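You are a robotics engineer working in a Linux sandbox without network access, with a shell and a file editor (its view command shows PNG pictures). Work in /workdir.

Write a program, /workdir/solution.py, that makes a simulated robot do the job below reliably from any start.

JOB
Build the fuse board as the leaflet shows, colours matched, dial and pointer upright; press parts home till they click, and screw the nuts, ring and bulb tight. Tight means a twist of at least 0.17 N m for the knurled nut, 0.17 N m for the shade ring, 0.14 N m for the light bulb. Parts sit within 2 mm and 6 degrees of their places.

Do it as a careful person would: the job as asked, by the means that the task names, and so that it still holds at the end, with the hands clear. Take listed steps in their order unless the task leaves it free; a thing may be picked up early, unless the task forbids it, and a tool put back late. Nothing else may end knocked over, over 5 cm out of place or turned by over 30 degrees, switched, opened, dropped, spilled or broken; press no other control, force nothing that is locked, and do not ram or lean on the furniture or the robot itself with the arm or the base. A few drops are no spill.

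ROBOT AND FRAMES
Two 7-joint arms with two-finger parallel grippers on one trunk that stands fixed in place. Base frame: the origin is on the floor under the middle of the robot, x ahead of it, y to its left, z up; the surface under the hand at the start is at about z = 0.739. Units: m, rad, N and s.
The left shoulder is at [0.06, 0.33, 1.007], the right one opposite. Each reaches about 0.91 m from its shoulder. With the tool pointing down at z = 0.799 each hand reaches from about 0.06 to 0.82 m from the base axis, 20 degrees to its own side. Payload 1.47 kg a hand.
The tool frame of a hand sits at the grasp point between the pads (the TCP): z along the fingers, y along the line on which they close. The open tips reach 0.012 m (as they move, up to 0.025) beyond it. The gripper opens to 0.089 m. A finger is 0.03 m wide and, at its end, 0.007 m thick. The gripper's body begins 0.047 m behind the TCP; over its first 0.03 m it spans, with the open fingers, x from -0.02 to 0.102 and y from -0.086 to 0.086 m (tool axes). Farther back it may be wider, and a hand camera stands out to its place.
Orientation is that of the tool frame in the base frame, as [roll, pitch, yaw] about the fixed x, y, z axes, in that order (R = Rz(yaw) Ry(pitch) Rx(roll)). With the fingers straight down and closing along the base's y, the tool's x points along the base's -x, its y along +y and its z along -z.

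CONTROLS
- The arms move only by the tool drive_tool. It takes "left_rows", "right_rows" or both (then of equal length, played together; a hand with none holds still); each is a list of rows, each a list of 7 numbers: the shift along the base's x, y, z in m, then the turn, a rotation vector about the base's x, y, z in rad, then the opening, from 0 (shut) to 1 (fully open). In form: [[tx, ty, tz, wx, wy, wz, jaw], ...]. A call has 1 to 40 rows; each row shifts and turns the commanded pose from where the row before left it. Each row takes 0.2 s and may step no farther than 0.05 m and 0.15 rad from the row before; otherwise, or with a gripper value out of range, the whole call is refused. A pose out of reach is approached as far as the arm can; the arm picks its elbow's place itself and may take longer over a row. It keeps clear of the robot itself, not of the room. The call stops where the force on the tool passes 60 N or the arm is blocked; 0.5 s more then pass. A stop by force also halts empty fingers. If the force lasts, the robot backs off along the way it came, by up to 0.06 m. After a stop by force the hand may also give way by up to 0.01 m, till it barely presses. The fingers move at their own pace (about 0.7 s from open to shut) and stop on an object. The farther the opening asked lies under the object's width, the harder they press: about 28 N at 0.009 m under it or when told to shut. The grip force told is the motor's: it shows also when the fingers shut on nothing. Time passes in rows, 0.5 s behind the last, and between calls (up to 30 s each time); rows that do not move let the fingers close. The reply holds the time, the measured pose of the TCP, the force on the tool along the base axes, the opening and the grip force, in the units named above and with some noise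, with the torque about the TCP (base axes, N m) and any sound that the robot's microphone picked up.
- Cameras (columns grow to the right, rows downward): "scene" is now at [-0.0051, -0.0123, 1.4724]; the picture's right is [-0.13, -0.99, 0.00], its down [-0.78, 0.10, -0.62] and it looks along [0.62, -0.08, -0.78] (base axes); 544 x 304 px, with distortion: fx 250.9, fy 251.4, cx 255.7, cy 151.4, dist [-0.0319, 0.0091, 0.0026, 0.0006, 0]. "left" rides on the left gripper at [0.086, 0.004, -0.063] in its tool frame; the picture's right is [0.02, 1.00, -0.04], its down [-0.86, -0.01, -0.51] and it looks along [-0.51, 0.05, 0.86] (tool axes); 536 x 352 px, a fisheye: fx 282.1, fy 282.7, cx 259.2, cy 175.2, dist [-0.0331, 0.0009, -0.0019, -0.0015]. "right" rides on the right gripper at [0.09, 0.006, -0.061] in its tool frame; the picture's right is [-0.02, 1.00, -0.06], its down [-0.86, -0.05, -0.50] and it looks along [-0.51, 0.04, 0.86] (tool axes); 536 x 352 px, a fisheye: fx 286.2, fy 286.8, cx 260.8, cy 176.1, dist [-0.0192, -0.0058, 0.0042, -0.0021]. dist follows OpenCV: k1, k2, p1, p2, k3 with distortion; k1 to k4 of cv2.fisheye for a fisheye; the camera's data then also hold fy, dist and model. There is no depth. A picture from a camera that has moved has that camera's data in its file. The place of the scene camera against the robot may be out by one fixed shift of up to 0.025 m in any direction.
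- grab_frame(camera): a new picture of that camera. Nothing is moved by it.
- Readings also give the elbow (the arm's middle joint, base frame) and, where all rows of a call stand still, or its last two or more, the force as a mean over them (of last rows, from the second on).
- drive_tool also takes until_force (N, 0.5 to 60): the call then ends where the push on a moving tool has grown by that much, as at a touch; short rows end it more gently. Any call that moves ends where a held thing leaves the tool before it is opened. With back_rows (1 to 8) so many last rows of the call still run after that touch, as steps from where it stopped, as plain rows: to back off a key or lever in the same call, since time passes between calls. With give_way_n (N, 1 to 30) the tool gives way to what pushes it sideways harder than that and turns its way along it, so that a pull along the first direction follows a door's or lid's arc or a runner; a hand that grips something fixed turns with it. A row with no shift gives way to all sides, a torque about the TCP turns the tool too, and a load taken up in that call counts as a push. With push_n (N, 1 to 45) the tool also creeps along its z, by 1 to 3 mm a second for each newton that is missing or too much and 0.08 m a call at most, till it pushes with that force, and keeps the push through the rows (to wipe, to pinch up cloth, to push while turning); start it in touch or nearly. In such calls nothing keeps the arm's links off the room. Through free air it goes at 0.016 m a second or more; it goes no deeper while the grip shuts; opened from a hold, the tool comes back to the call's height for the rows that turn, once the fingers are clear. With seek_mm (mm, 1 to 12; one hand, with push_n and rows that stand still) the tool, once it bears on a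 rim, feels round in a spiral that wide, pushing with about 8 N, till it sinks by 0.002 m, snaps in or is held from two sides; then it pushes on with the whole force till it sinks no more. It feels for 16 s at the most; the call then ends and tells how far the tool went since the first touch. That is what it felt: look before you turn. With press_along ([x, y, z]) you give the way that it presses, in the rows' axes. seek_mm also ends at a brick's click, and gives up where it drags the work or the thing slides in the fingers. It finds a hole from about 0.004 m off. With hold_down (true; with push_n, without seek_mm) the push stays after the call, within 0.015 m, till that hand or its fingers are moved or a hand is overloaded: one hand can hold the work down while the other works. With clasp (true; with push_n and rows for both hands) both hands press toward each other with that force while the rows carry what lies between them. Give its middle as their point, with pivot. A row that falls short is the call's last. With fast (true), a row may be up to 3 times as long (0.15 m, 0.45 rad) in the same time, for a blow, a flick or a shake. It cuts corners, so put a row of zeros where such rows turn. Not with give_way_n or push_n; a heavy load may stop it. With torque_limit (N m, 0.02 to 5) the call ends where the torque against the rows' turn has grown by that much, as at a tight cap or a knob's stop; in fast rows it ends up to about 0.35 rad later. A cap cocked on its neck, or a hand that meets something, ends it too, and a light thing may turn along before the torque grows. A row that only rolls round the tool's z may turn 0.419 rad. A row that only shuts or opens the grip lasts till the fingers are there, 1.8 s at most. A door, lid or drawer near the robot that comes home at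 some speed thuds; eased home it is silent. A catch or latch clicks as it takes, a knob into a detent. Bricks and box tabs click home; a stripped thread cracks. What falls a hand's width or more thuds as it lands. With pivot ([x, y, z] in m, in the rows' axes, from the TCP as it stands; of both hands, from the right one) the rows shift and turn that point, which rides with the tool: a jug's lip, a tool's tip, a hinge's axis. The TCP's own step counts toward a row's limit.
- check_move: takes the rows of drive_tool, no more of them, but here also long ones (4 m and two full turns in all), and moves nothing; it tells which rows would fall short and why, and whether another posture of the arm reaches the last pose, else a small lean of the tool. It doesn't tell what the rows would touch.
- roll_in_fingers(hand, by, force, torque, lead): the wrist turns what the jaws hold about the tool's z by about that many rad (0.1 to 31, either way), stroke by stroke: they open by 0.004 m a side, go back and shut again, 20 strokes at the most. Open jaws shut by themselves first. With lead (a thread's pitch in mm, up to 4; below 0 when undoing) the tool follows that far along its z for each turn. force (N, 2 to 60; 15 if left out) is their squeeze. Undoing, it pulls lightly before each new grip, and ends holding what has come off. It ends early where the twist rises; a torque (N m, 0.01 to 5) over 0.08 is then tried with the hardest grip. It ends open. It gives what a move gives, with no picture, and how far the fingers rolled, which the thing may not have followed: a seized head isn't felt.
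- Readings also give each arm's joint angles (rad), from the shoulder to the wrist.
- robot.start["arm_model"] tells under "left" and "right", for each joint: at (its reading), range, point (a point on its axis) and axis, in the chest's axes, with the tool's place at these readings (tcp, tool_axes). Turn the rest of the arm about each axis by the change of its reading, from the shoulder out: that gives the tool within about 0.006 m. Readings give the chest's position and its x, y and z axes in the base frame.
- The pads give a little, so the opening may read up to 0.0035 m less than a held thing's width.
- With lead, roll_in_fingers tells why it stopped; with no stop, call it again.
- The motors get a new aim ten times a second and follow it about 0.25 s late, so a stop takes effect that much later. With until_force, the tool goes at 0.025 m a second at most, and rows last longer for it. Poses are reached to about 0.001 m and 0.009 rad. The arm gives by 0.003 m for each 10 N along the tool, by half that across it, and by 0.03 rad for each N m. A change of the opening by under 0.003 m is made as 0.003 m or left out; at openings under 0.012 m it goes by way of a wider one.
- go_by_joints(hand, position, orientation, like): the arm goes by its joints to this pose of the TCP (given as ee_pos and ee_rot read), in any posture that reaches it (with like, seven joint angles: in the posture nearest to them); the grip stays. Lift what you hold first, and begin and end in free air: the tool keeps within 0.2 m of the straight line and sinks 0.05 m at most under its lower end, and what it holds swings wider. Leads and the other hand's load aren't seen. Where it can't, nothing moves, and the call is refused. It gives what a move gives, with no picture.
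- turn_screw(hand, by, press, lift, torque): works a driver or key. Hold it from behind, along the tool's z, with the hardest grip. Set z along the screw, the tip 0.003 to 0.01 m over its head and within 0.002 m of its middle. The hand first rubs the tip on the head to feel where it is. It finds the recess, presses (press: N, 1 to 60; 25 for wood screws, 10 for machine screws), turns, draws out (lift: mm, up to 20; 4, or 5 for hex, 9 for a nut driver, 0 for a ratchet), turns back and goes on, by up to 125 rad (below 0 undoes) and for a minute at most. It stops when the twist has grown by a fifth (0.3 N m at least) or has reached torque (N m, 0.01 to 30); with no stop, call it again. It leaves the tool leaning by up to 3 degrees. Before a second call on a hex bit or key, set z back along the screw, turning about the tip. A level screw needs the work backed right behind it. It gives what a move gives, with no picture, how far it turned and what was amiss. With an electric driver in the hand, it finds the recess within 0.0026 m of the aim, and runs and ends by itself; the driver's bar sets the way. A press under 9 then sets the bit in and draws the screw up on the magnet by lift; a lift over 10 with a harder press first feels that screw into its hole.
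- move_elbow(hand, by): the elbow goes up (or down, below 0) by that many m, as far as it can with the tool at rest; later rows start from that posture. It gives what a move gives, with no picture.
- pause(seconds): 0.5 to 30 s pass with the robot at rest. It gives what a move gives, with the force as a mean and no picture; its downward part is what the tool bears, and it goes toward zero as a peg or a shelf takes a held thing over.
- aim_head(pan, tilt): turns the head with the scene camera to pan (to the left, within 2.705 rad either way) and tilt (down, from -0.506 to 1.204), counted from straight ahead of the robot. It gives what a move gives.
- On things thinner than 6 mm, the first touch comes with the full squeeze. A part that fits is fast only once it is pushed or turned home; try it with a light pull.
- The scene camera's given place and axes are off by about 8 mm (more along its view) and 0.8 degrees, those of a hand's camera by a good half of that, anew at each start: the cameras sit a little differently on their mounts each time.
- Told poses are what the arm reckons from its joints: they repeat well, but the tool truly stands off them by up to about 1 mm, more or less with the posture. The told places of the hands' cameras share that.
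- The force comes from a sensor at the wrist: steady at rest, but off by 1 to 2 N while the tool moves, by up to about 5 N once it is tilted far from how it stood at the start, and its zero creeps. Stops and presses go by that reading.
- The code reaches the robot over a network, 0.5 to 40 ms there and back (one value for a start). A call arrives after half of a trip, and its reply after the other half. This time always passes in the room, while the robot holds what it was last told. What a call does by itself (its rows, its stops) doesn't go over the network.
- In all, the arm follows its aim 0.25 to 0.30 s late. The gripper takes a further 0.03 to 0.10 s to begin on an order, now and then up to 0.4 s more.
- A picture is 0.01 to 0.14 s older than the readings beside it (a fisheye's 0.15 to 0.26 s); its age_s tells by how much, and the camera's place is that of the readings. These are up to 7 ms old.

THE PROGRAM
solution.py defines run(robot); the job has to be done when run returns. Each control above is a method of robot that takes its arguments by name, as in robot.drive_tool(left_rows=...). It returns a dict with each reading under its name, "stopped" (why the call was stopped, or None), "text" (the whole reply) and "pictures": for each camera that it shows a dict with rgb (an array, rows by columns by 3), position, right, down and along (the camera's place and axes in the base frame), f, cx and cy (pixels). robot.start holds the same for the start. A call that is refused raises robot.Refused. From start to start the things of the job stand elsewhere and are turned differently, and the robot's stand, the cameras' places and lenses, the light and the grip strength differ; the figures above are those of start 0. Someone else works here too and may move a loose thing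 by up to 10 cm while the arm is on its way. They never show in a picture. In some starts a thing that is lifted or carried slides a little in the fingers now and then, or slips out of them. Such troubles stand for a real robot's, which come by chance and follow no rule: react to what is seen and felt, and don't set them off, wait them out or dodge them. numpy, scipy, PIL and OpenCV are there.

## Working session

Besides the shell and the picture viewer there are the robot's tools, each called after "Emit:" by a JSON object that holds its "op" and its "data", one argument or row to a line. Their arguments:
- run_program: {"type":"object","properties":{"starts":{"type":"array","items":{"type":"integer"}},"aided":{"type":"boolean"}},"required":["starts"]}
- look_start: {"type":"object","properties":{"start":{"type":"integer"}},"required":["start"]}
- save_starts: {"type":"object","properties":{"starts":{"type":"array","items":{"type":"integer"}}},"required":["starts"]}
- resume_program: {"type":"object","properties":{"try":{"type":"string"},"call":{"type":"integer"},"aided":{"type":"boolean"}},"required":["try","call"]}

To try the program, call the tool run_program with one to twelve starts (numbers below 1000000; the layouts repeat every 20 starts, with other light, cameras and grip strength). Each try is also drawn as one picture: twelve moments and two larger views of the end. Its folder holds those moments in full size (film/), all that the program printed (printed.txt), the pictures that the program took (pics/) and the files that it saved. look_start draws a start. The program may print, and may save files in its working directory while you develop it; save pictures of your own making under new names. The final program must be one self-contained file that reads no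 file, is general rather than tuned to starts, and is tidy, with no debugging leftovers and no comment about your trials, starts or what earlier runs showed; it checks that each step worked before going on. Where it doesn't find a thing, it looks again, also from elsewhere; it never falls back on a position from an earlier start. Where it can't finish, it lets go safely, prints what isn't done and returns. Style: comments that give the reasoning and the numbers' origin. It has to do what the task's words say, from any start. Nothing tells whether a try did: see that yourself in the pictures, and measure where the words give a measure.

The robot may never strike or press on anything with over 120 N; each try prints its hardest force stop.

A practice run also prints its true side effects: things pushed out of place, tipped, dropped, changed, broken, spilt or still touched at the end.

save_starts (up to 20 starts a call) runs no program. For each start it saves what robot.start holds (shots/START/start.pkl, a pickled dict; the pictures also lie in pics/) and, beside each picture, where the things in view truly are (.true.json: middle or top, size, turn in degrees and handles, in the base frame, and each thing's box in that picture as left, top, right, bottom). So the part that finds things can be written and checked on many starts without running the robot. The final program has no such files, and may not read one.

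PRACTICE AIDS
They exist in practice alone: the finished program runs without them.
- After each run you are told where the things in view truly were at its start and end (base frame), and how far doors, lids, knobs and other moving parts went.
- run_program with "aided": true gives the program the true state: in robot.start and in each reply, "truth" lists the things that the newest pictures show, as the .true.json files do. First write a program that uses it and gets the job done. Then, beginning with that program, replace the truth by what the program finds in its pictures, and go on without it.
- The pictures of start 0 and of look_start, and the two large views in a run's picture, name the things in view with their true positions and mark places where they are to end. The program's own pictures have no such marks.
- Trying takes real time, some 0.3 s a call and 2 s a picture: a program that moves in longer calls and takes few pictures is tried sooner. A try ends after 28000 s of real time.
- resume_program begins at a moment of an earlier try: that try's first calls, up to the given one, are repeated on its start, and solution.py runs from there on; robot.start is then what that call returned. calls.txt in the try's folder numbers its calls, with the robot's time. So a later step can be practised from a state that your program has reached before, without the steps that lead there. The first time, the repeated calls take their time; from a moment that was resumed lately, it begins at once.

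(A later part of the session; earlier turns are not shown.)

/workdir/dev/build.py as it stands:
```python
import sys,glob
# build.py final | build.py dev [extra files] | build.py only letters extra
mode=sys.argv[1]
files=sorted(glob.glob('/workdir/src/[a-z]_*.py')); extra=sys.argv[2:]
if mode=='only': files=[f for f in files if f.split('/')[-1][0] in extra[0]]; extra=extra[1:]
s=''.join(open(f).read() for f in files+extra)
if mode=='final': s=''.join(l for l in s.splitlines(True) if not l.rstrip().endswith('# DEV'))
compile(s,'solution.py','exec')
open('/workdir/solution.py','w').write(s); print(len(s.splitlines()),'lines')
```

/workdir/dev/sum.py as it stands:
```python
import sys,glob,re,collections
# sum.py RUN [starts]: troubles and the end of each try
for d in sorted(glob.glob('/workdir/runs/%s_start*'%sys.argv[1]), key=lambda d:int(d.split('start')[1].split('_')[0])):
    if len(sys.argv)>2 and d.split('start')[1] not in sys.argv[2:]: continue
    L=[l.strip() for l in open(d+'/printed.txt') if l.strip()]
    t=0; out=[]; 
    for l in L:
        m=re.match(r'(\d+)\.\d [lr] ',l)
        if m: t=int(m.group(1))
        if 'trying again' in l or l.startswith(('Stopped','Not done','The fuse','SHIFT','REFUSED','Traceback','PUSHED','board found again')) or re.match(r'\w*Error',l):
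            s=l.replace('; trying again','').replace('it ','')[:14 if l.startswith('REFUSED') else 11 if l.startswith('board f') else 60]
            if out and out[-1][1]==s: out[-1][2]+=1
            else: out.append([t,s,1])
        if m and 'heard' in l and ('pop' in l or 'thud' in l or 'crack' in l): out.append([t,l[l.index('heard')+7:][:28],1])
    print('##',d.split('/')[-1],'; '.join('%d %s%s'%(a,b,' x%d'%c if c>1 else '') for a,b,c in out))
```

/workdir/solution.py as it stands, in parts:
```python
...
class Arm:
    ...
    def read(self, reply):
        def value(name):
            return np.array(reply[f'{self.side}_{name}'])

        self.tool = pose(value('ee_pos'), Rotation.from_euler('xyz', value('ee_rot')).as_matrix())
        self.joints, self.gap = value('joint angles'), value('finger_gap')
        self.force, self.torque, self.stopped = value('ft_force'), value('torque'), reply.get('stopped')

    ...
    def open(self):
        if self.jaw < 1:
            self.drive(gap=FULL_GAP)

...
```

```bash
cd /workdir && cat src/c_view.py; sed -n 42,80p src/d_kin.py; sed -n 150,175p src/e_bench.py
```

```text
# ---------------------------------------------------------------------------------------------
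# Pictures, and fitting a drawing to them.

FULL_GAP = 0.089


def fingertip(gap):
    """How far the tips reach beyond the TCP: they ride on 55 mm links, 12 mm open, 25 mm at most."""
    return np.sqrt(0.055 ** 2 - (gap / 2 - 0.009) ** 2) - 0.030


def sample(image, pixels):
    """Bilinear values at an array of (column, row); zero outside the picture."""
    flat = pixels.reshape(-1, 2).astype('f4')
    grid = np.zeros((len(flat) // 256 + 1, 256, 2), 'f4')
    grid.reshape(-1, 2)[:len(flat)] = flat
    values = cv2.remap(image, grid, None, cv2.INTER_LINEAR).reshape(-1, *image.shape[2:])
    return values[:len(flat)].reshape(pixels.shape[:-1] + image.shape[2:])


class View:
    """One picture of a hand's camera, with the camera's pose and its fisheye lens."""

    def __init__(self, data, side, tool, gap, error):
        self.rgb, self.side, self.tool, self.gap = data['rgb'], side, tool, gap
        axes = np.array([data['right'], data['down'], data['along']]).T
        self.told = pose(data['position'], Rotation.from_matrix(axes).as_matrix())
        self.focal, self.centre = np.array([data['f'], data['fy']]), np.array([data['cx'], data['cy']])
        self.dist = data['dist']
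        # Redness, yellowness and brightness, as logarithms: shade then changes only the last.
        logs = np.log(cv2.GaussianBlur(self.rgb.astype('f4'), (0, 0), 0.8) + 6)
        self.tones = cv2.transform(logs, np.array([[1, -1, 0], [0, 1, -1], [1 / 3, 1 / 3, 1 / 3]]))
        self.lens = np.zeros(self.rgb.shape[:2], 'u1')
        self.lens[3:-3, 3:-3] = 255
        # The corners lie outside the lens's circle and are black.
        labels = cv2.connectedComponents((self.rgb.max(2) < 9).astype('u1'))[1]
        corners = np.isin(labels, labels[[0, 0, -1, -1], [0, -1, 0, -1]]) & (labels > 0)
        rows, columns = np.indices(labels.shape)
        corners &= np.hypot(columns - self.centre[0], rows - self.centre[1]) > 0.85 * data['f']
        self.lens[cv2.dilate(corners.astype('u1'), np.ones((13, 13))) > 0] = 0
        self.correct(error)

    def correct(self, error):
        """Takes the camera's error on its mount into account, and masks the fingers."""
        self.pose, self.valid = self.told @ error, self.lens.copy()
        self.eye = self.pose[:3, 3]
        # Sections of a finger: distance from its tip, inner and outer face, half width (mm).
        sections = ((0, 0, 7, 15), (40, 0, 17, 15), (42, 2, 24, 16), (75, -3, 42, 20))
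        for side, pair in itertools.product((-1, 1), (sections[:2], sections[2:])):
            corners = [(s * half * MM, side * (self.gap / 2 + y * MM), fingertip(self.gap) - back * MM)
                       for back, *faces, half in pair for y in faces for s in (-1, 0, 1)]
            outline = cv2.convexHull(self.project(apply(self.tool, corners)).round().astype('i4'))
            cv2.polylines(cv2.fillConvexPoly(self.valid, outline, 0), [outline], True, 0, 10)

    def project(self, points):
        p, k = (np.asarray(points) - self.eye) @ self.pose[:3, :3], self.dist
        r = np.hypot(p[..., 0], p[..., 1]) + 1e-12
        t = np.arctan2(r, p[..., 2])
        s = np.minimum(t * t, 1.5)
        gain = t * (1 + s * (k[0] + s * (k[1] + s * (k[2] + s * k[3])))) / r
        return p[..., :2] * gain[..., None] * self.focal + self.centre

    def shows(self, pixels):
        return sample(self.valid, pixels) == 255

    def outline(self, shape, T, others=()):
        """The visible edge samples, as points and short strokes along the edges."""
        points, strokes = shape.edges_seen(apply(inverse(T), self.eye))
        points, strokes = apply(T, points), strokes @ T[:3, :3].T
        keep = self.shows(self.project(points)) & ~self.hidden(points, others)
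        return points[keep], strokes[keep]

    def hidden(self, points, others):
        hit = np.zeros(len(points), bool)
        for shape, T in others:
            local, eye = apply(inverse(T), points), apply(inverse(T), self.eye)
            miss = np.linalg.norm(cross(unit(eye - local), shape.middle - local), axis=1)
            near = miss < shape.radius
            if near.any():
                hit[near] |= shape.hides(local[near], eye)
        return hit

    def nearest_edges(self, pixels, normals, reach):
        """How far along each normal the likeliest edge lies (pixels), and how plain it is (0..1)."""
        steps = np.arange(-np.ceil(reach) - 2, np.ceil(reach) + 2.1, 0.5)
        line = pixels[:, None] + steps[:, None] * normals[:, None]
        aside = normals[:, None, ::-1] * (1, -1)
        colour = sample(self.rgb, np.array([line - aside, line, line + aside])).mean(0, dtype='f4')
        rise = np.linalg.norm(colour[:, 4:] + colour[:, 3:-1] - colour[:, 1:-3] - colour[:, :-4], axis=2)
        before, here, after = rise[:, :-2], rise[:, 1:-1], rise[:, 2:]
        steps, rows = steps[3:-3], np.arange(len(pixels))
        merit = np.sqrt(here) * (here > before) * (here >= after) * np.exp(-(steps / reach) ** 2)
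        best = merit.argmax(1)
        a, b, c = before[rows, best], here[rows, best], after[rows, best]
        offset = steps[best] + 0.25 * (c - a) / np.maximum(2 * b - a - c, 1e-3)
        return offset.clip(-reach - 1, reach + 1), (merit[rows, best] > 0) * b ** 2 / (b ** 2 + 25 ** 2)

    def agreement(self, shape, T, others=()):
        """The share of the shape's visible edges that lie on edges of the picture."""
        points, strokes = self.outline(shape, T, others)
        pixels = self.project(points)
        ways = self.project(points + strokes) - pixels
        miss, plain = self.nearest_edges(pixels, unit(ways)[:, ::-1] * (1, -1), 2.5)
        lengths = np.linalg.norm(ways, axis=1)
        allowed = 1 + 0.5 * MM * self.focal[0] / np.linalg.norm(points - self.eye, axis=1)
        return lengths @ (plain * np.exp(-(miss / allowed) ** 2)) / max(lengths.sum(), 20)

    def match(self, points, strokes, reach):
        """For each edge sample: its place, d(pixel)/d(place), its miss and its weight."""
        pixels = self.project(points)
        way = self.project(points + strokes) - pixels
        normals = unit(way)[:, ::-1] * (1, -1)
        miss, plain = self.nearest_edges(pixels, normals, reach)
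        slope = dot(self.project(points[:, None] + 1e-5 * np.eye(3)) - pixels[:, None], normals[:, None])
        weight = plain * np.minimum(np.linalg.norm(way, axis=1), 4) / (1 + (miss / (0.4 * reach)) ** 2) ** 2
        return points, slope / 1e-5, miss, weight


def solve(rows, misses, weights, prior):
    """Weighted least squares, with a pull of each unknown towards zero."""
    A, b, w = np.vstack(rows), np.concatenate(misses), np.concatenate(weights)
    return np.linalg.solve((A.T * w) @ A + np.diag(prior), (A.T * w) @ b)


FLAT = np.eye(6)[[0, 1, 5]]
UPRIGHT = np.eye(6)[[0, 1, 2, 5]]
FREE = np.eye(6)


def fit(shape, T, views, freedom=FLAT, reaches=(6, 4, 3, 2, 2), others=()):
    """Moves the shape, along the given rows of (shift, spin), till its edges lie on the pictures'."""
    for reach in reaches:
        middle = apply(T, shape.middle)
        world, slope, miss, weight = zip(*[v.match(*v.outline(shape, T, others), reach) for v in views])
        rows = [np.c_[s, cross(p - middle, s)] @ freedom.T for p, s in zip(world, slope)]
        # The weak pull keeps still what the pictures can't tell, such as a round part's spin.
        step = solve(rows, miss, weight, freedom ** 2 @ np.repeat([1e5, 100], 3)) @ freedom
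        T = pose(middle + step[:3]) @ turn(step[3:]) @ pose(-middle) @ T
    return T


def finger_edges(tool, gap, grown=0.0):
    """Edge samples of the fingers' ends; the lines (mm) count from the pad's face and the tip."""
    lines = np.array([((-12, 0, -0.95), (12, 0, -0.95), Z), ((-15, 0.2, -20), (-15, 0.2, -2), -Y),
                      ((15, 2.5, -1.2), (15, 6, -1.2), Z), ((15, 7.4, -11), (15, 7.4, -1), Y)])
    rows = np.array([((point + grown * out) * MM + (0, gap / 2, fingertip(gap)), unit(b - a) * MM)
                     for a, b, out in lines for point in spread(a, b, 1.5)])
    rows = np.vstack([rows, rows * (1, -1, 1)])
    return apply(tool, rows[:, 0]), rows[:, 1] @ tool[:3, :3].T


def rough_camera_error(views):
    """The shift of a camera that puts the fingers where the mean of its pictures is dark."""
    view, brightness = views[0], np.mean([v.tones[..., 2] for v in views], 0)
    view.correct(np.eye(4))
    shifts = np.mgrid[-14:15:2, -14:15:2, -24:25:3].reshape(3, -1).T * MM
    moved = shifts[:, None] @ view.pose[:3, :3].T
    outside, inside = (sample(brightness, view.project(finger_edges(view.tool, view.gap, grown)[0] - moved))
                       for grown in (1.5, -1.5))
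    return pose(shifts[((outside - inside) * (inside * outside > 0)).sum(1).argmax()])


def calibrate(T, scale, views, errors):
    """Fits the board's pose and size together with each camera's error on its mount.

    The fingers tie each camera to its tool; the arm's way between the pictures gives the size.
    """
    sides, drawing = list(errors), draw_board()
    for reach in (12, 10, 8, 6, 5, 4, 3, 2, 2, 2):
        shape, rows, misses, weights = drawing.scaled(scale), [], [], []
        for view in views:
            view.correct(errors[view.side])
            for on_board, edges in enumerate((finger_edges(view.tool, view.gap), view.outline(shape, T))):
                points, slope, miss, weight = view.match(*edges, reach)
                arm, axes = points - T[:3, 3], view.pose[:3, :3]
                mount = np.c_[slope @ axes, cross(points - view.eye, slope) @ axes]
                rows.append(np.hstack([on_board * np.c_[slope, cross(arm, slope)[:, 2], dot(arm, slope)],
                                       *[-mount * (side == view.side) for side in sides]]))
                misses.append(miss)
                weights.append(weight)
        # The mounts are told to about 5 mm and half a degree.
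        rows.append(np.eye(17)[5:])
        misses.append(-np.concatenate([np.r_[E[:3, 3], turn_of(E)] for E in errors.values()]))
        weights.append(np.tile(np.repeat([5 * MM, 0.5 * DEG], 3), 2) ** -2.0 * 5 * reach ** 2)
        step = solve(rows, misses, weights, np.full(17, 100.0))
        T, scale = nudged(T, step[:3], step[3] * Z), scale * (1 + step[4])
        for side, s in zip(sides, step[5:].reshape(2, 6)):
            errors[side] = errors[side] @ pose(s[:3]) @ turn(s[3:])
    for view in views:
        view.correct(errors[view.side])
    return T, scale

def joint_angles(side, tools, swivel=0.0, bend=1):
    """Joint angles (NaN if there are none) for a stack of tool poses.

    swivel leans the elbow out of the upright plane, towards the right; bend is the sign of the
    sixth joint. The wrist sits beside the tool's axis, in one plane with it and the forearm, so
    its place is found by a few rounds of substitution.
    """
    a, b = np.linalg.norm(UPPER_ARM), np.linalg.norm(FOREARM)
    kink_a, kink_b = np.arcsin(UPPER_ARM[0] / a), np.arcsin(-FOREARM[0] / b)
    along = tools[:, :3, 2]
    flange = tools[:, :3, 3] - WRIST_TO_TCP[2] * along - SHOULDER[side]
    wrist = flange
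    for _ in range(8):
        span, line, before = np.linalg.norm(wrist, axis=1, keepdims=True), unit(wrist), wrist
        left = unit(cross(Z, line))
        up = cross(line, left) * np.cos(swivel) - left * np.sin(swivel)
        at_wrist = np.arccos(np.clip((b * b + span ** 2 - a * a) / (2 * b * span), -1, 1))
        fore = line * np.cos(at_wrist + kink_b) - up * np.sin(at_wrist + kink_b)
        inward = -bend * unit(fore - along * dot(fore, along)[:, None])
        wrist = flange - WRIST_TO_TCP[0] * inward
    at_shoulder = np.arccos(np.clip((a * a + span ** 2 - b * b) / (2 * a * span), -1, 1))
    upper = line * np.cos(at_shoulder + kink_a) + up * np.sin(at_shoulder + kink_a)
    elbow_axis, wrist_axis = cross(up, line), cross(along, inward)
    shoulder_axis = unit(cross(Z, upper))
    shoulder_axis *= np.where(dot(shoulder_axis, elbow_axis) < 0, -1, 1)[:, None]

    def about(axis, u, v):
        return np.arctan2(dot(cross(u, v), axis), dot(u, v))

    q = np.stack([about(Z, Y, shoulder_axis), about(shoulder_axis, Z, upper),
                  about(upper, shoulder_axis, elbow_axis),
                  (at_wrist + at_shoulder)[:, 0] + kink_a + kink_b,
                  about(fore, elbow_axis, wrist_axis), about(wrist_axis, fore, along),
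                  about(along, inward, -tools[:, :3, 0])], 1)
    good = (span[:, 0] < LONGEST_STRETCH) & (np.linalg.norm(wrist - before, axis=1) < MM) & within_limits(q)
    return np.where(good[:, None], q * JOINT_SIGN[side], np.nan)
        best = {(worth - 0.8 * a ** 2).argmax() for a in (*awkward, np.maximum(*awkward))}
        return grid.reshape(-1, 3)[sorted(best)]

    def headroom(self, points, level):
        cells = self.cells(points)
        over = points[..., 2] - self.top - self.maps[level][cells[..., 0], cells[..., 1]]
        return np.minimum(over, self.wall[1] - points @ self.wall[0])

    def hand_room(self, tools, gap, level=0):
        """The least clearance of the gripper at each of these poses."""
        return np.minimum(self.headroom(carried(tools, finger_points(gap)), level).min(1),
                          self.headroom(carried(tools, BODY_POINTS), 1).min(1) - 11 * MM)

    def arm_room(self, arm, joints, other_joints):
        """The least clearance of the links, for each posture, to the room and the rest of the robot."""
        centres, radii = arm_balls(arm.side, joints)
        room = (self.headroom(centres[:, :-3], 2) - radii[:-3]).min(1)
        others, sizes = arm_balls(arm.other.side, other_joints)
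        others, sizes = np.vstack([others[0], TRUNK_BALLS[:, :3]]), np.r_[sizes + 0.02, TRUNK_BALLS[:, 3]]
        apart = np.linalg.norm(centres[:, :, None] - others, axis=3) - radii[:, None] - sizes
        return np.minimum(room, apart.min((1, 2)))
```

```bash
cd /workdir && python3 dev/build.py final && wc solution.py && python3 -m py_compile solution.py && grep -nE "\bsay\b|\bcheck\(|log_|SCENE|DEV|truth" solution.py | head -20; awk 'length>120{print FILENAME": "FNR": "length}' solution.py | head -30; grep -nE "print\(" solution.py
```

```text
2510 lines
  2510  16047 129571 solution.py
solution.py: 1308: 121
solution.py: 1427: 123
solution.py: 1601: 122
solution.py: 1816: 121
solution.py: 2216: 124
solution.py: 2270: 122
1655:def footprint(shape, T):
1781:        fitted = [footprint(self.kinds[seat.step.name].shape, self.board @ seat.pose) for seat in self.done]
1784:                 if all(overlap(footprint(kind.shape, T), outline) < 0.5 for outline in fitted)]
1792:                outline = footprint(part.kind.shape, part.pose)
1793:                if all(overlap(outline, footprint(*thing)) < 0.15 for thing in self.things()[int(on_panel):]):
2098:                        print(f'{step.name}: {trouble}; trying again')
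2510:    print('Not done: ' + '; '.join(job.faults) if job.faults else 'The fuse board is built.')
```

```bash
cd /workdir && cat > dev/unused.py <<'EOF'
import ast,collections,re
src=open('/workdir/solution.py').read()
t=ast.parse(src)
loads=collections.Counter()
for n in ast.walk(t):
    if isinstance(n,ast.Name) and isinstance(n.ctx,ast.Load): loads[n.id]+=1
    if isinstance(n,ast.Attribute) and isinstance(n.ctx,ast.Load): loads[n.attr]+=1
for n in ast.walk(t):
    if isinstance(n,(ast.FunctionDef,ast.ClassDef)) and not loads[n.name] and not n.name.startswith('__'): print('def',n.name,n.lineno)
    if isinstance(n,ast.Attribute) and isinstance(n.ctx,ast.Store) and not loads[n.attr]: print('attr',n.attr,n.lineno)
for n in t.body:
    if isinstance(n,ast.Assign):
        for x in ast.walk(n):
            if isinstance(x,ast.Name) and isinstance(x.ctx,ast.Store) and not loads[x.id]: print('glob',x.id,n.lineno)
    if isinstance(n,(ast.Import,ast.ImportFrom)):
        for a in n.names:
            if not loads[(a.asname or a.name).split('.')[0]]: print('imp',a.name)
    if isinstance(n,ast.ClassDef):
        for m in n.body:
            if isinstance(m,ast.Assign):
                for x in ast.walk(m):
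                    if isinstance(x,ast.Name) and isinstance(x.ctx,ast.Store) and not loads[x.id]: print('cls',n.name,x.id,m.lineno)
for f in ast.walk(t):
    if isinstance(f,ast.FunctionDef):
        st={x.id for x in ast.walk(f) if isinstance(x,ast.Name) and isinstance(x.ctx,ast.Store)}|{a.arg for a in f.args.args}
        ld={x.id for x in ast.walk(f) if isinstance(x,ast.Name) and isinstance(x.ctx,ast.Load)}
        for k in st-ld-{'_','self'}: print('local',f.name,k,f.lineno)
import builtins
defined={x.id for x in ast.walk(t) if isinstance(x,ast.Name) and isinstance(x.ctx,ast.Store)}|{x.name for x in ast.walk(t) if isinstance(x,(ast.FunctionDef,ast.ClassDef))}|{x.arg for x in ast.walk(t) if isinstance(x,ast.arg)}|{(a.asname or a.name) for x in ast.walk(t) if isinstance(x,(ast.Import,ast.ImportFrom)) for a in x.names}|{x.name for x in ast.walk(t) if isinstance(x,ast.ExceptHandler)}|set(dir(builtins))
for n in ast.walk(t):
    if isinstance(n,ast.Name) and n.id not in defined: print('UNDEF',n.id,n.lineno)
EOF
python3 dev/unused.py; grep -niE "trial|earlier run|start [0-9]|practice|debug|TODO|tested|observed" solution.py
```

```text
def wrap 42
def swing 81
def run 2497
imp ndimage
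```

```bash
cd /workdir && sed -n 1,130p solution.py; for n in 1308 1427 1601 1816 2216 2270; do sed -n "${n}p" solution.py; done; grep -n "wrap(\|swing(\|ndimage" src/*.py dev/dev_log.py dev/replay.py dev/sum.py
```

```text
"""Builds the fuse board from the loose parts on the bench.

Lengths are metres, except in the drawings of the parts: those are millimetres of a kit whose
board is 330 mm long. A kit differs from it by one common factor, which is measured on the board.
"""
import collections
import contextlib
import itertools

import cv2
import numpy as np
from scipy import ndimage
from scipy.spatial.transform import Rotation

cv2.setNumThreads(1)

MM = 0.001
DEG = np.pi / 180
X, Y, Z = np.eye(3)
CHANCE = np.random.default_rng(0)       # varies a retry


class Trouble(Exception):
    """A step did not work out; the caller looks again and retries."""


# ---------------------------------------------------------------------------------------------
# Poses are 4 x 4 matrices.

def unit(v):
    return v / (np.linalg.norm(v, axis=-1, keepdims=True) + 1e-12)


def dot(a, b):
    return np.einsum('...i,...i->...', a, b)


def cross(a, b):
    return a[..., [1, 2, 0]] * b[..., [2, 0, 1]] - a[..., [2, 0, 1]] * b[..., [1, 2, 0]]


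def wrap(angle):
    return (angle + np.pi) % (2 * np.pi) - np.pi


def pose(at=(0, 0, 0), axes=np.eye(3)):
    T = np.eye(4)
    T[:3, :3], T[:3, 3] = axes, at
    return T


def turn(vector):
    return pose(axes=cv2.Rodrigues(np.array(vector, float))[0])


def turn_of(T):
    return Rotation.from_matrix(T[:3, :3]).as_rotvec()


def inverse(T):
    return pose(-T[:3, :3].T @ T[:3, 3], T[:3, :3].T)


def apply(T, points):
    return np.asarray(points) @ T[:3, :3].T + T[:3, 3]


def nudged(T, shift=(0, 0, 0), spin=(0, 0, 0)):
    """T shifted along, and turned in place about, the outer frame's axes."""
    return pose(T[:3, 3] + shift, turn(spin)[:3, :3] @ T[:3, :3])


def distance(A, B):
    return np.linalg.norm(A[:3, 3] - B[:3, 3])


def angle_between(a, b):
    return np.arccos(np.clip(dot(unit(a), unit(b)), -1, 1))


def swing(a, b):
    """The shortest turn that takes direction a to direction b."""
    return unit(cross(a, b)) * angle_between(a, b)


def circle(n):
    a = np.arange(n) * 2 * np.pi / n
    return np.stack([np.cos(a), np.sin(a), 0 * a], 1)


def spread(a, b, step):
    """The middles of equal pieces of the line from a to b, each at most one step long."""
    a, b = np.array(a, float), np.array(b, float)
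    n = max(1, int(np.ceil(np.linalg.norm(b - a) / step)))
    return a + np.multiply.outer((np.arange(n) + 0.5) / n, b - a)


# ---------------------------------------------------------------------------------------------
# Drawings of the parts, measured in close-up pictures. z is up as the part sits on the board,
# y points to the board's top edge, and the origin is in the middle of the underside.

WHITE, BLACK, BRASS, BROWN, STEEL, TIMBER, TINT, PANEL, ANY = range(9)


class Shape:
    """A union of convex pieces, with samples of its edges (to fit) and skin (to compare colours).

    An edge sample is: point, tangent, the normals of both faces, radius of its rounding, length,
    weight when it is no outline, piece. A skin sample is: point, normal, area, paint, piece.
    """

    def __init__(self, step=2.5):
        self.step, self.edges, self.skin, self.hulls, self.corners = step, [], [], [], []

    def _add(self, table, points, *columns):
        columns = [np.broadcast_to(c, (len(points), np.shape(c)[-1] if np.ndim(c) else 1))
                   for c in (*columns, len(self.hulls) - 1)]
        table.append(np.hstack([points, *columns]))

    def _line(self, a, b, n1, n2, radius, weight):
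        points = spread(a, b, self.step)
        length = np.linalg.norm(b - a) / len(points)
        self._add(self.edges, points, unit(b - a), n1, n2, radius, length, weight)

    def _rim(self, middle, r, n1, n2, weight):
        out = circle(max(10, int(2 * np.pi * r / self.step)))
        self._add(self.edges, middle + r * out, cross(Z, out), n1[0] * out + n1[1] * Z,
                  n2[0] * out + n2[1] * Z, 0, 2 * np.pi * r / len(out), weight)

    def _face(self, middle, u, v, normal, paint):
            tones, weights = tones + weight * (sample(view.tones, pixels) - self.bench.wood[view.side]), weights + weight
            yield scores.max() / 96 / 255, kind, rest, pose(spot + shift - sight * shift[2] / sight[2]) @ facing @ poses[i]
            starts += [Stage(poses, part.ground, np.where(askew <= most, cost + askew / 30, np.inf), slack=slack, shy=shy)
            found.append((max(self.finder.merit(kind.shape, part.pose, views, self.things()) - 0.1, 0.51 * above), part))
            self.shift_board(lambda board: scene.beyond_board(apply(scene.board @ inverse(board), part.spot)) > gap + 0.025)
        changes = sorted(itertools.product(np.mgrid[-8:9, -8:9, 0:1].reshape(3, -1).T * 0.01, np.arange(-2, 3) * 7 * DEG),
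src/a_head.py:12:from scipy import ndimage
src/a_head.py:42:def wrap(angle):
src/a_head.py:81:def swing(a, b):
```

```bash
cd /workdir && sed -n 2030,2510p solution.py
```

```text
        for _ in range(4):
            start = arm.tool[2, 3]
            if left < (3 * MM if seat.let_go else rim - 4 * MM) or not self.holds():
                break
            # On a chamfer a push is enough; on the flat it has to feel its way.
            arm.press(6, lambda: arm.tool[2, 3] < start - 1.5 * MM, seek=left > rim - CHAMFER)
            before, left = left, arm.feel_to(goal, rim)
            if left > before - MM:
                break
        return left < rim - CHAMFER, seat.let_go + left

    def thread_on(self, home):
        """Starts the nut on its stud with a short turn. It hardly sinks by that, so a pull has to tell."""
        arm, above = self.arm, self.arm.tool
        for aside in np.vstack([0 * X, 1.8 * MM * circle(6)[[0, 2, 4, 1, 3, 5]]]):
            arm.reach(nudged(raised(home, (above - home)[2, 3]), aside))
            free, left = arm.force[2], arm.feel_to(nudged(home, aside), 0.012)
            arm.drive(-2 * MM * Z, -0.5 * Z, pivot=(arm.tool[:3, :3] @ self.held[:3, 3]).tolist())
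            caught = self.is_caught(free)
            if caught or not self.holds():
                break
        return caught, left

    def insert(self, seat):
        """Sets the part into its seat and lets go of it."""
        arm, scene, part = self.arm, self.scene, self.part
        self.carry(self.move.drop)
        view, place = arm.look(), inverse(scene.board) @ self.move.drop @ self.move.held
        self.check_hold()
        if self.in_hand(view, self.seen)[1] > 3 * self.patience:
            raise Trouble('it has slid in the fingers')
        if not scene.follow_board(view, [(self.shape, arm.tool @ self.held)]):
            scene.board_lost = True
            raise Trouble('the board has been moved')
        place = scene.board @ place @ turn(arm.winding(0.7) * (part.kind.name == NUT) * Z)
        home = place @ inverse(self.held)
        arm.reach(raised(home, seat.entry + 0.012))
        is_in, left = self.thread_on(home) if part.kind.name == NUT else self.work_in(home, seat)
        self.check_hold()
        if not is_in:
            arm.rise_to(home[2, 3] + RISE)
            raise Trouble('it did not go in')
        arm.drive(gap=self.move.width + SLACK / 2)
        part.rest_at(raised(place, min(left, THREAD) if seat.let_go else left), place[2, 3] + seat.floor)


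# ---------------------------------------------------------------------------------------------
# The job.

FIRM = 48               # N; push fits take up to 42
THREAD = 7 * MM         # ring and bulb stand this high before they are turned
TIGHTER = 0.06          # N m more than the job asks, for what the wrist misreads
MOST_SETBACKS = 16      # in a row


class Job:
    def __init__(self, scene):
        self.scene, self.bench, self.ear = scene, scene.bench, scene.ear
        self.setbacks, self.faults = 0, []

    def build(self):
        scene = self.scene
        for step in STEPS:
            for _ in range(30 * len(step.places)):
                if scene.open_seats(step.name) and self.setbacks < MOST_SETBACKS:
                    try:
                        self.advance(step)
                    except (Trouble, ValueError, cv2.error) as trouble:     # a poor picture can also break a fit
                        print(f'{step.name}: {trouble}; trying again')
                        self.setbacks += 1
                        self.free_hands()
            if scene.open_seats(step.name):
                raise Trouble(f'the {step.name} could not be fitted')
        if not self.near_home(scene.board, 0.04):
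            with contextlib.suppress(Trouble):
                self.shift_board(lambda board: self.near_home(board, 0.025))
            self.mend()

    def near_home(self, board, limit):
        home = self.scene.home
        return distance(board, home) < limit and 0.1 * angle_between(board[:3, 0], home[:3, 0]) < limit

    def advance(self, step):
        """Moves one part of this step: to its seat, or to where it is better placed for that."""
        scene = self.scene
        if scene.board_lost:
            scene.find_board_again()
        self.mend()
        if self.setbacks % 5 == 4 or not scene.loose(step.name):
            self.setbacks += self.setbacks % 5 == 4
            scene.review(step.name)
        if not scene.loose(step.name):
            raise Trouble('it is nowhere to be seen')
        part = sorted(scene.loose(step.name), key=lambda part: part.seated)[-1]
        self.bring_within_reach(part)
        try:
            if part.stays:
                return self.fasten(part, self.hand_over(part.spot), self.seat_for(part))
            move, seat = self.approach(part, lambda: self.plan(part))
            if move.arm:
                self.run_errand(part, move, seat)
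            else:
                self.make_room(part)
        except Gone as gone:
            self.free_hands()
            scene.look_for(gone.part, gone.place)
            raise

    def run_errand(self, part, move, seat):
        scene = self.scene
        errand = Errand(scene, part, move, max(1, self.setbacks / 4))
        errand.take()
        try:
            errand.insert(seat) if move.final else errand.set_down(move.drop)
        except Trouble:
            errand.check_hold()
            errand.set_down(move.pick)
            raise
        if move.final:
            self.fasten(part, move.arm, seat, part.kind.name == NUT and self.run_down(move.arm, part, seat))
        elif all(part.pose[2, :3] @ rest[2, :3] < 0.999 for rest in part.kind.rests):
            scene.look_for(part, part.spot)

    def seat_for(self, part):
        """The open seat whose colour the part bears, or the one that it stays in."""
        seats = self.scene.open_seats(part.kind.name)
        if part.stays:
            return min(seats, key=lambda seat: distance(self.scene.board @ seat.pose, part.pose))
        return max(seats, key=lambda seat: part.tints.get(seat.colour, 0))

    def plan(self, part):
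        scene, seat = self.scene, self.seat_for(part)
        scene.furnish(part)
        planner = Planner(scene.arms, self.bench, part.kind, 0.1 * self.setbacks * (self.setbacks > 1))
        return planner.next_move(part, planner.in_seat(seat, scene.board)), seat

    def bring_within_reach(self, part):
        """Draws the board nearer, if no hand can work at the part's seat, or a stretched one keeps failing there."""
        scene, seat = self.scene, self.seat_for(part)

        def stretch(board):
            return remoteness(apply(board, seat.pose[:3, 3]))

        scene.furnish(part)
        planner = Planner(scene.arms, self.bench, part.kind)
        if (self.setbacks % 5 == 3 and stretch(scene.board) > 0.67 if part.seated
                else not planner.suits(planner.in_seat(seat, scene.board))):
            self.shift_board(lambda board: stretch(board) < stretch(scene.board) - 0.02)

    def approach(self, part, plan):
        """Brings a hand over the part, and plans the move by what its camera sees from there."""
        looked = None
        for tries in range(6):
            if tries < 5:
                move, seat = plan()
            if not (arm := move.arm):
                break
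            hover, joints = raised(move.pick, RISE), arm.postures(move.pick[None], RISE)[0]
            if arm is looked and distance(arm.tool, hover) < 0.03 and np.abs(joints - arm.joints).max() < 0.6:
                arm.move(hover, gap=move.opening)
                break
            arm.other.park()
            arm.open()
            arm.travel(joints)
            if not self.scene.confirm(part, arm.look()):
                raise Gone('it was not where it had been', part)
            looked = arm
        return move, seat

    def make_room(self, part):
        """Where no grip suits a part: first a closer look, then it or what is next to it is moved away."""
        scene = self.scene
        for jitter in (0.1, 1.0):
            if not scene.confirm(part, scene.overlook(part.spot, 0.2, jitter)):
                raise Gone('it was not where it had been', part)
        if self.plan(part)[0].arm:
            return
        gap = scene.beyond_board(part.spot)
        near = [(np.linalg.norm(other.spot - part.spot) - other.kind.shape.radius, other)
                for other in scene.parts if other is not part and other.kind.pinches]
        near = [thing for span, thing in sorted(near + [(gap, None)], key=lambda n: n[0]) if 0 < span < 0.13]
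        if gap < 0 or not near or self.setbacks % 4 == 3:
            self.sweep(part)
        elif other := near[self.setbacks % len(near)]:
            self.set_aside(other)
        else:
            self.shift_board(lambda board: scene.beyond_board(apply(scene.board @ inverse(board), part.spot)) > gap + 0.025)
        raise Trouble('no grip suited it')

    def sweep(self, part):
        """Pushes a part out into the open with the shut fingertips."""
        bench, level = self.bench, part.ground - self.bench.top
        self.scene.furnish(part)
        outline = apply(part.pose, part.kind.shape.outer) - part.spot
        core, height = part.spot + 0.5 * outline * (1, 1, 0) + 3 * MM * Z, 0.3 * outline[:, 2].max()
        room = cv2.distanceTransform((bench.maps[0] < level + 3 * MM).astype('u1'), cv2.DIST_L2, 5) * CELL
        room = room.clip(None, 0.05) * (bench.maps[0] > level - 3 * MM)      # not off the panel's edge
        holes = [apply(self.scene.board, seat.pose[:3, 3]) for seat in self.scene.seats if seat.step.home < 0]
        tools, shifts, costs = [], [], []
        for spin in SPINS:
            path = np.multiply.outer(np.arange(1, 11) * 0.01, way := spin[:3, 0])
            free = bench.headroom(core + path[:, None], 0).min(1) > 0
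            for hole in holes:
                free &= np.linalg.norm((part.spot + path - hole)[:, :2], axis=1) > 0.045
            worth = np.cumprod(free) * (1 + room[tuple(bench.cells(part.spot + path).T)] - 0.05 * path @ way
                                        - remoteness(part.spot + path).clip(0.75))
            # The shut fingers push with their edges, 15 mm from the middle, or with their backs.
            for quarter, lean in itertools.product(range(4), np.arange(-3, 4) * 15 * DEG):
                start = part.spot + ((outline @ way).min() - (0.019, 0.014)[quarter % 2]) * way
                tools.append(pose(start + (height + 0.015 * abs(lean)) * Z) @ spin
                             @ tool_down(quarter * np.pi / 2, lean) @ pose(-fingertip(0) * Z))
                shifts.append(path[worth.argmax()])
                hand = bench.hand_room(np.array([nudged(tools[-1], k * shifts[-1]) for k in (0, 0.3, 0.6, 1)]), 0)
                cost = abs(lean) - 100 * worth.max() - 200 * min(0, hand.min()) + CHANCE.random()
                costs.append(cost if free[0] and hand.min() > -8 * MM else np.inf)
        self.scene.furnish()
        arm, tool = self.hover_over(np.array(tools), np.array(costs), RISE, 0, self.hand_over(part.spot))
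        shift = shifts[np.abs(tools - tool).sum((1, 2)).argmin()]
        arm.feel_to(tool, 0.03)
        arm.drive(2 * MM * Z * bool(arm.stopped))
        arm.drive(shift, step=0.004, until_force=TOUCH)
        arm.drive(-4 * MM * unit(shift))
        raise Gone('it had to be pushed into the open', part, part.spot + shift)

    def set_aside(self, part):
        def plan():
            self.scene.furnish()
            planner = Planner(self.scene.arms, self.bench, part.kind)
            aside = planner.on_bench(part.kind.resting(part.pose))
            self.scene.furnish(part)
            return planner.take(part, aside), None

        if (move := self.approach(part, plan)[0]).arm:
            self.run_errand(part, move, None)

    def shift_board(self, suits):
        """Slides the board to the nearest free place that suits, held by its studs or by the block on them."""
        scene, bench, mm = self.scene, self.bench, self.scene.scale * MM
        bench.furnish(scene.things()[1:], scene.things()[:1])
        area = np.mgrid[-170:171:10, -115:116:10, 0:1].reshape(3, -1).T * mm
        changes = sorted(itertools.product(np.mgrid[-8:9, -8:9, 0:1].reshape(3, -1).T * 0.01, np.arange(-2, 3) * 7 * DEG),
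                         key=lambda change: np.linalg.norm(change[0]) + 0.06 * abs(change[1]))
        free = [nudged(scene.board, shift, yaw * Z) for shift, yaw in changes
                if all(bench.headroom(apply(nudged(scene.board, k * shift, k * yaw * Z), area), 0).min() > -MM
                       for k in (1, 0.5))]
        goal = next(filter(suits, free), None)
        scene.furnish()
        handle = Part(scene.kinds[BLOCK if any(seat.step.name == BLOCK for seat in scene.done) else STUDS], {},
                      scene.board @ pose(np.array([*NEUTRAL_AT, PANEL_TOP]) * mm))
        stage = Stage(handle.pose[None], handle.ground)
        move = Planner(scene.arms, bench, handle.kind).moves(stage, stage)[0]
        if goal is None or not (arm := move.arm):
            raise Trouble('the board is awkwardly placed and cannot be moved')
        grasp = inverse(scene.board) @ move.pick
        arm.other.park()
        arm.open()
        arm.travel(arm.postures(move.pick[None], RISE)[0])
        self.watch_board(arm)
        arm.move(raised(scene.board @ grasp, RISE), gap=move.opening)
        if arm.feel_to(scene.board @ grasp) < 3 * MM:
            arm.drive(gap=0)
            arm.move(goal @ grasp, step=0.004, rows=8, until_force=20)
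            moved = arm.tool @ inverse(grasp)
            scene.move_board(nudged(scene.board, (moved - scene.board)[:3, 3] * (1, 1, 0),
                                    turn_of(moved @ inverse(scene.board)) * Z))
            arm.drive(gap=move.opening)
        arm.rise_to(move.pick[2, 3] + RISE)
        self.watch_board(arm)

    def hand_over(self, point):
        """Brings a hand to where its camera sees this point, and tells which."""
        side = self.scene.overlook(point, 0.24).side
        return next(arm for arm in self.scene.arms if arm.side == side)

    def watch_board(self, arm):
        arm.open()
        view = arm.look()
        if not self.scene.follow_board(view):
            self.scene.find_board_again()
        self.scene.furnish()
        return view

    def free_hands(self):
        """Lifts and opens the hands; what one still holds is first lowered till it rests."""
        for arm in self.scene.arms:
            if arm.jaw == 0 and arm.gap > 5 * MM:
                arm.feel_to(raised(arm.tool, self.bench.top - arm.tool[2, 3]))
                arm.drive(gap=arm.gap + SLACK / 2)
            arm.rise_to(min(arm.tool[2, 3] + RISE, self.bench.top + 0.16))
            arm.open()

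    def hover_over(self, tools, costs, rise, gap, arm, crosswise=0, twist=0):
        """Brings a hand, this one if it can, over the cheapest of these poses. Tells which hand and pose.

        crosswise weighs that the fingers close across the arm, the way in which it gives most.
        twist is how far the wrist should still be able to turn.
        """
        costs = costs + 0.2 * self.setbacks * CHANCE.random(len(costs))
        costs[self.bench.hand_room(raised(tools, 0.03), gap) <= 0] = np.inf
        for arm in (arm, arm.other):
            joints = arm.postures(tools, rise)
            totals = np.nan_to_num(costs + 0.3 * np.abs(joints - arm.joints).max(1), nan=np.inf, posinf=np.inf)
            totals += crosswise * np.abs(tools[:, :3, 1] @ unit(tools[0, :3, 3] - SHOULDER[arm.side]))
            totals += 3 * (joints[:, 6] * JOINT_SIGN[arm.side][6] + twist > JOINT_HIGH[6])
            if totals[best := totals.argmin()] < np.inf:
                arm.other.park()
                if np.abs(joints[best] - arm.joints).max() > 0.4:
                    arm.travel(joints[best])
                arm.reach(raised(tools[best], rise), gap=gap)
                return arm, raised(tools[best], arm.bias)
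        raise Trouble('it is out of reach')

    def fasten(self, part, arm, seat, tight=False):
        """Drives a part home that sits in its seat. tight: it has already borne its twist."""
        step, ear = seat.step, self.ear
        for attempt in range(4):
            view = self.stand_back(arm, part)
            arm, top = self.hover_over_top(arm, seat)
            proud = self.feel_top(arm, part, seat, top)
            if step.clicks and ear.clicks < 1 and -3 * MM < proud < seat.entry:
                if part.kind.symmetry == ONE_WAY:
                    self.check_heading(part, view)
                arm.press(FIRM, lambda: ear.clicks >= 1 or arm.tool[2, 3] < top[2, 3] - 3 * MM)
                proud = self.feel_top(arm, part, seat, top)
            arm.rise_to(top[2, 3] + seat.entry + 0.04)
            # A click is surer than a height, and teaches the arm what it misjudges heights by.
            leeway = 6 if step.clicks else 2.5 + min(2, self.setbacks / 2)
            if (tight or not step.pitch) and ear.clicks >= step.clicks and abs(proud) < leeway * MM:
                arm.bias += proud / 2 * step.clicks
                break
            if proud < -3 * MM:
                raise Gone('it is not in its seat', part)
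            if attempt == 3 or proud > (seat.let_go or seat.entry + 2 * MM):
                # Lifted from their threads, ring and bulb would tear the holder out.
                part.stays = step.let_go > 0 and proud < THREAD - 2 * MM
                raise Trouble('it did not go home')
            if step.pitch:
                arm, tight = self.screw(arm, part, seat, attempt)
        self.scene.tick_off(part, seat)
        self.setbacks = 0

    def stand_back(self, arm, part):
        """Lifts the hand off a seated part, and sees where the board is by now."""
        arm.rise_to(min(arm.tool[2, 3] + RISE, apply(part.pose, part.kind.shape.outer)[:, 2].max() + 0.06))
        view = self.watch_board(arm)
        self.mend()
        return view

    def mend(self):
        """Presses home again what was heard to pop out, trying the parts nearest to where that was."""
        scene, ear = self.scene, self.ear
        if ear.clicks >= 0:
            return
        suspects = sorted((seat for seat in scene.done if seat.step.clicks),
                          key=lambda seat: distance(scene.board @ seat.pose, ear.popped_at))
        for seat in suspects[:1 + self.setbacks][:4]:
            arm = self.hand_over(apply(scene.board, seat.pose[:3, 3]))
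            self.watch_board(arm)
            with contextlib.suppress(Trouble):
                arm, top = (self.straddle_ring if seat.step.name == HOLDER else self.hover_over_top)(arm, seat)
                arm.feel_to(raised(top, -4 * MM))
                if self.setbacks % 2:
                    arm.drive(gap=0)        # steadies the fingers, though the ring then takes some of the push
                arm.press(FIRM, lambda: ear.clicks >= 0 or arm.tool[2, 3] < top[2, 3] - 3 * MM)
                arm.drive(gap=arm.gap + 2 * SLACK * (arm.gap > 5 * MM))
                arm.rise_to(top[2, 3] + 0.11)
                self.watch_board(arm)
            if ear.clicks >= 0:
                return
        if self.setbacks < 6:
            raise Trouble('a fitted part has come loose')
        ear.clicks = 0
        self.faults.append(f'the {suspects[0].step.name} may have come loose')

    def straddle_ring(self, arm, seat):
        """Brings the fingertips over the holder's flange, on either side of the ring that hides the rest of it.

        Tells the hand, and its pose when it touches the flange. It leans far over, to pass the bulb.
        """
        scene, width = self.scene, self.scene.kinds[RING].pinches[0].width
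        flange = raised(scene.board @ seat.pose, 18 * scene.scale * MM)
        tools = np.array([flange @ spin @ tool_down(0, lean * DEG) @ pose((0.014, 0, -fingertip(width)))
                          for lean in (56, 64) for spin in SPINS])
        rooms = self.bench.hand_room(raised(tools, 4 * MM), width + 2 * SLACK)
        costs = np.where(rooms > 0, CHANCE.random(len(tools)), np.inf)
        arm, tool = self.hover_over(tools, costs, 0.11, width + 2 * SLACK, arm, 3)
        arm.feel_to(raised(tool, 7 * MM))
        arm.drive(gap=width + MM)
        return arm, tool

    def check_heading(self, part, view):
        T = fit(part.kind.shape, part.pose, [view], UPRIGHT, others=self.scene.things(part))
        # The job allows 6 degrees, and the picture tells it to about one.
        if angle_between(T[:3, 1], self.scene.board[:3, 1]) > min(5, 3.5 + self.setbacks / 5) * DEG:
            part.pose, part.stays = T, False
            raise Trouble('it sits askew')

    def hover_over_top(self, arm, seat):
        """Brings fingertips over a seated part. Tells the hand, and its pose when it touches the part at home."""
        home = self.scene.board @ seat.pose
        # Open fingers splay under a push; they only serve to feel for the ring round the holder's neck.
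        gap, spins, rolls, tools, costs = 1.9 * seat.rim * (seat.step.name == RING), SPINS, [0], [], []
        leans, rim = np.arange(-4, 5) * 8 * DEG, seat.rim * (gap == 0)
        if seat.step.name == BASE:
            spins, leans, rolls = SPINS[::12], [0], leans       # the fingers' ends have to bridge its slot
        for spin, lean, roll in itertools.product(spins, leans, rolls):
            # Leaning fingers touch with the lowest edge of their ends.
            edge = (-0.014 * np.sign(lean), 0.0065 * np.sign(roll), fingertip(gap))
            tools.append(home @ spin @ pose((-rim * np.sign(lean), 0, seat.top))
                         @ tool_down(0, lean) @ turn(roll * X) @ inverse(pose(edge)))
            costs.append(4 * abs(lean) + 3 * abs(roll))
        return self.hover_over(np.array(tools), np.array(costs), seat.entry + 0.04, gap, arm)

    def feel_top(self, arm, part, seat, top):
        """Tells, and takes into its pose, how far a seated part stands proud."""
        known = (part.pose - self.scene.board @ seat.pose)[2, 3]
        proud = arm.feel_to(raised(top, -4 * MM), known + 0.008) - 4 * MM
        part.rest_at(raised(part.pose, max(0, proud) - known), part.ground)
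        return proud

    def screw(self, arm, part, seat, attempt):
        """Comes down round a seated part and screws it home. Tells the hand, and whether the part is tight.

        A rolling wrist wanders by a millimetre, which levers the holder out of its clips; they bear
        0.5 N m. So ring and bulb are run down by light strokes, and only gripped for the last twist.
        """
        scene, home, width = self.scene, self.scene.board @ seat.pose, part.kind.pinches[0].width
        leans, tools, costs = np.arange(-3, 4) * 8 * DEG * (part.kind.name != NUT), [], []
        for spin, lean in itertools.product(SPINS, leans):
            # The pads meet the part 8 mm from their tips, which stay clear of what is below.
            height = max(seat.floor + 0.01 + 0.015 * abs(lean), seat.top - 0.022)
            tools.append(home @ spin @ pose(height * Z) @ tool_down(0, lean) @ pose((0.008 - fingertip(width)) * Z))
            costs.append(4 * abs(lean))
        scene.furnish(part)
        rooms = [self.bench.hand_room(np.array([nudged(T, side * STROKE * cross(Z, T[:3, 1])) for T in tools]),
                                      width + SLACK) for side in (-0.5, 0.5)]
        costs = costs - 500 * np.min(rooms, 0).clip(None, 0)
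        scene.furnish()
        arm, tool = self.hover_over(np.array(tools), costs, 0.05, width + SLACK, arm, 6, 0.8)
        if arm.feel_to(tool) > 3 * MM:
            return arm, False
        if part.kind.name == NUT:
            return arm, self.run_down(arm, part, seat)
        strokes = (part.pose - home)[2, 3] / (seat.step.pitch * MM) * np.pi * width / STROKE
        # Strokes that skid on a part which is already home shake the holder loose, too.
        arm.stroke(int(np.clip(strokes - 3, 1, 10)) if strokes > 1.2 or attempt > 1 else 0, 1.0 + 0.6 * attempt)
        return arm, arm.twist(seat.step.twist + TIGHTER, width, home[:3, 3])

    def run_down(self, arm, part, seat):
        """Rolls the nut between the upright fingers down its stud. Tells whether it is tight."""
        width, twist = part.kind.pinches[0].width, seat.step.twist + TIGHTER
        height = part.pose[2, 3] + seat.floor + 2 * MM + fingertip(width)
        if arm.feel_to(raised(arm.tool, height - arm.tool[2, 3])) > 3 * MM:
            return False
        for _ in range(5):
            start = arm.tool[2, 3]
            arm.call('roll_in_fingers', hand=arm.side, by=31, torque=twist, lead=seat.step.pitch)
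            sank = arm.tool[2, 3] < start - MM
            if arm.stopped or not sank:
                arm.drive(spin=arm.winding(1.0) * Z, gap=width + SLACK)
                if arm.twist(twist, width, arm.tool[:3, 3]):
                    return True
            if not sank:
                break
        return False


def run(robot):
    scene = Scene(robot)
    job = Job(scene)
    try:
        scene.explore(robot.start)
        job.build()
    except Trouble as trouble:
        job.faults.append(str(trouble))
    for finish in (job.free_hands, *(arm.park for arm in scene.arms)):
        with contextlib.suppress(Trouble):
            finish()
    if scene.seats:
        job.faults.append('still to be fitted: ' + ', '.join(seat.step.name for seat in scene.seats))
    print('Not done: ' + '; '.join(job.faults) if job.faults else 'The fuse board is built.')
```

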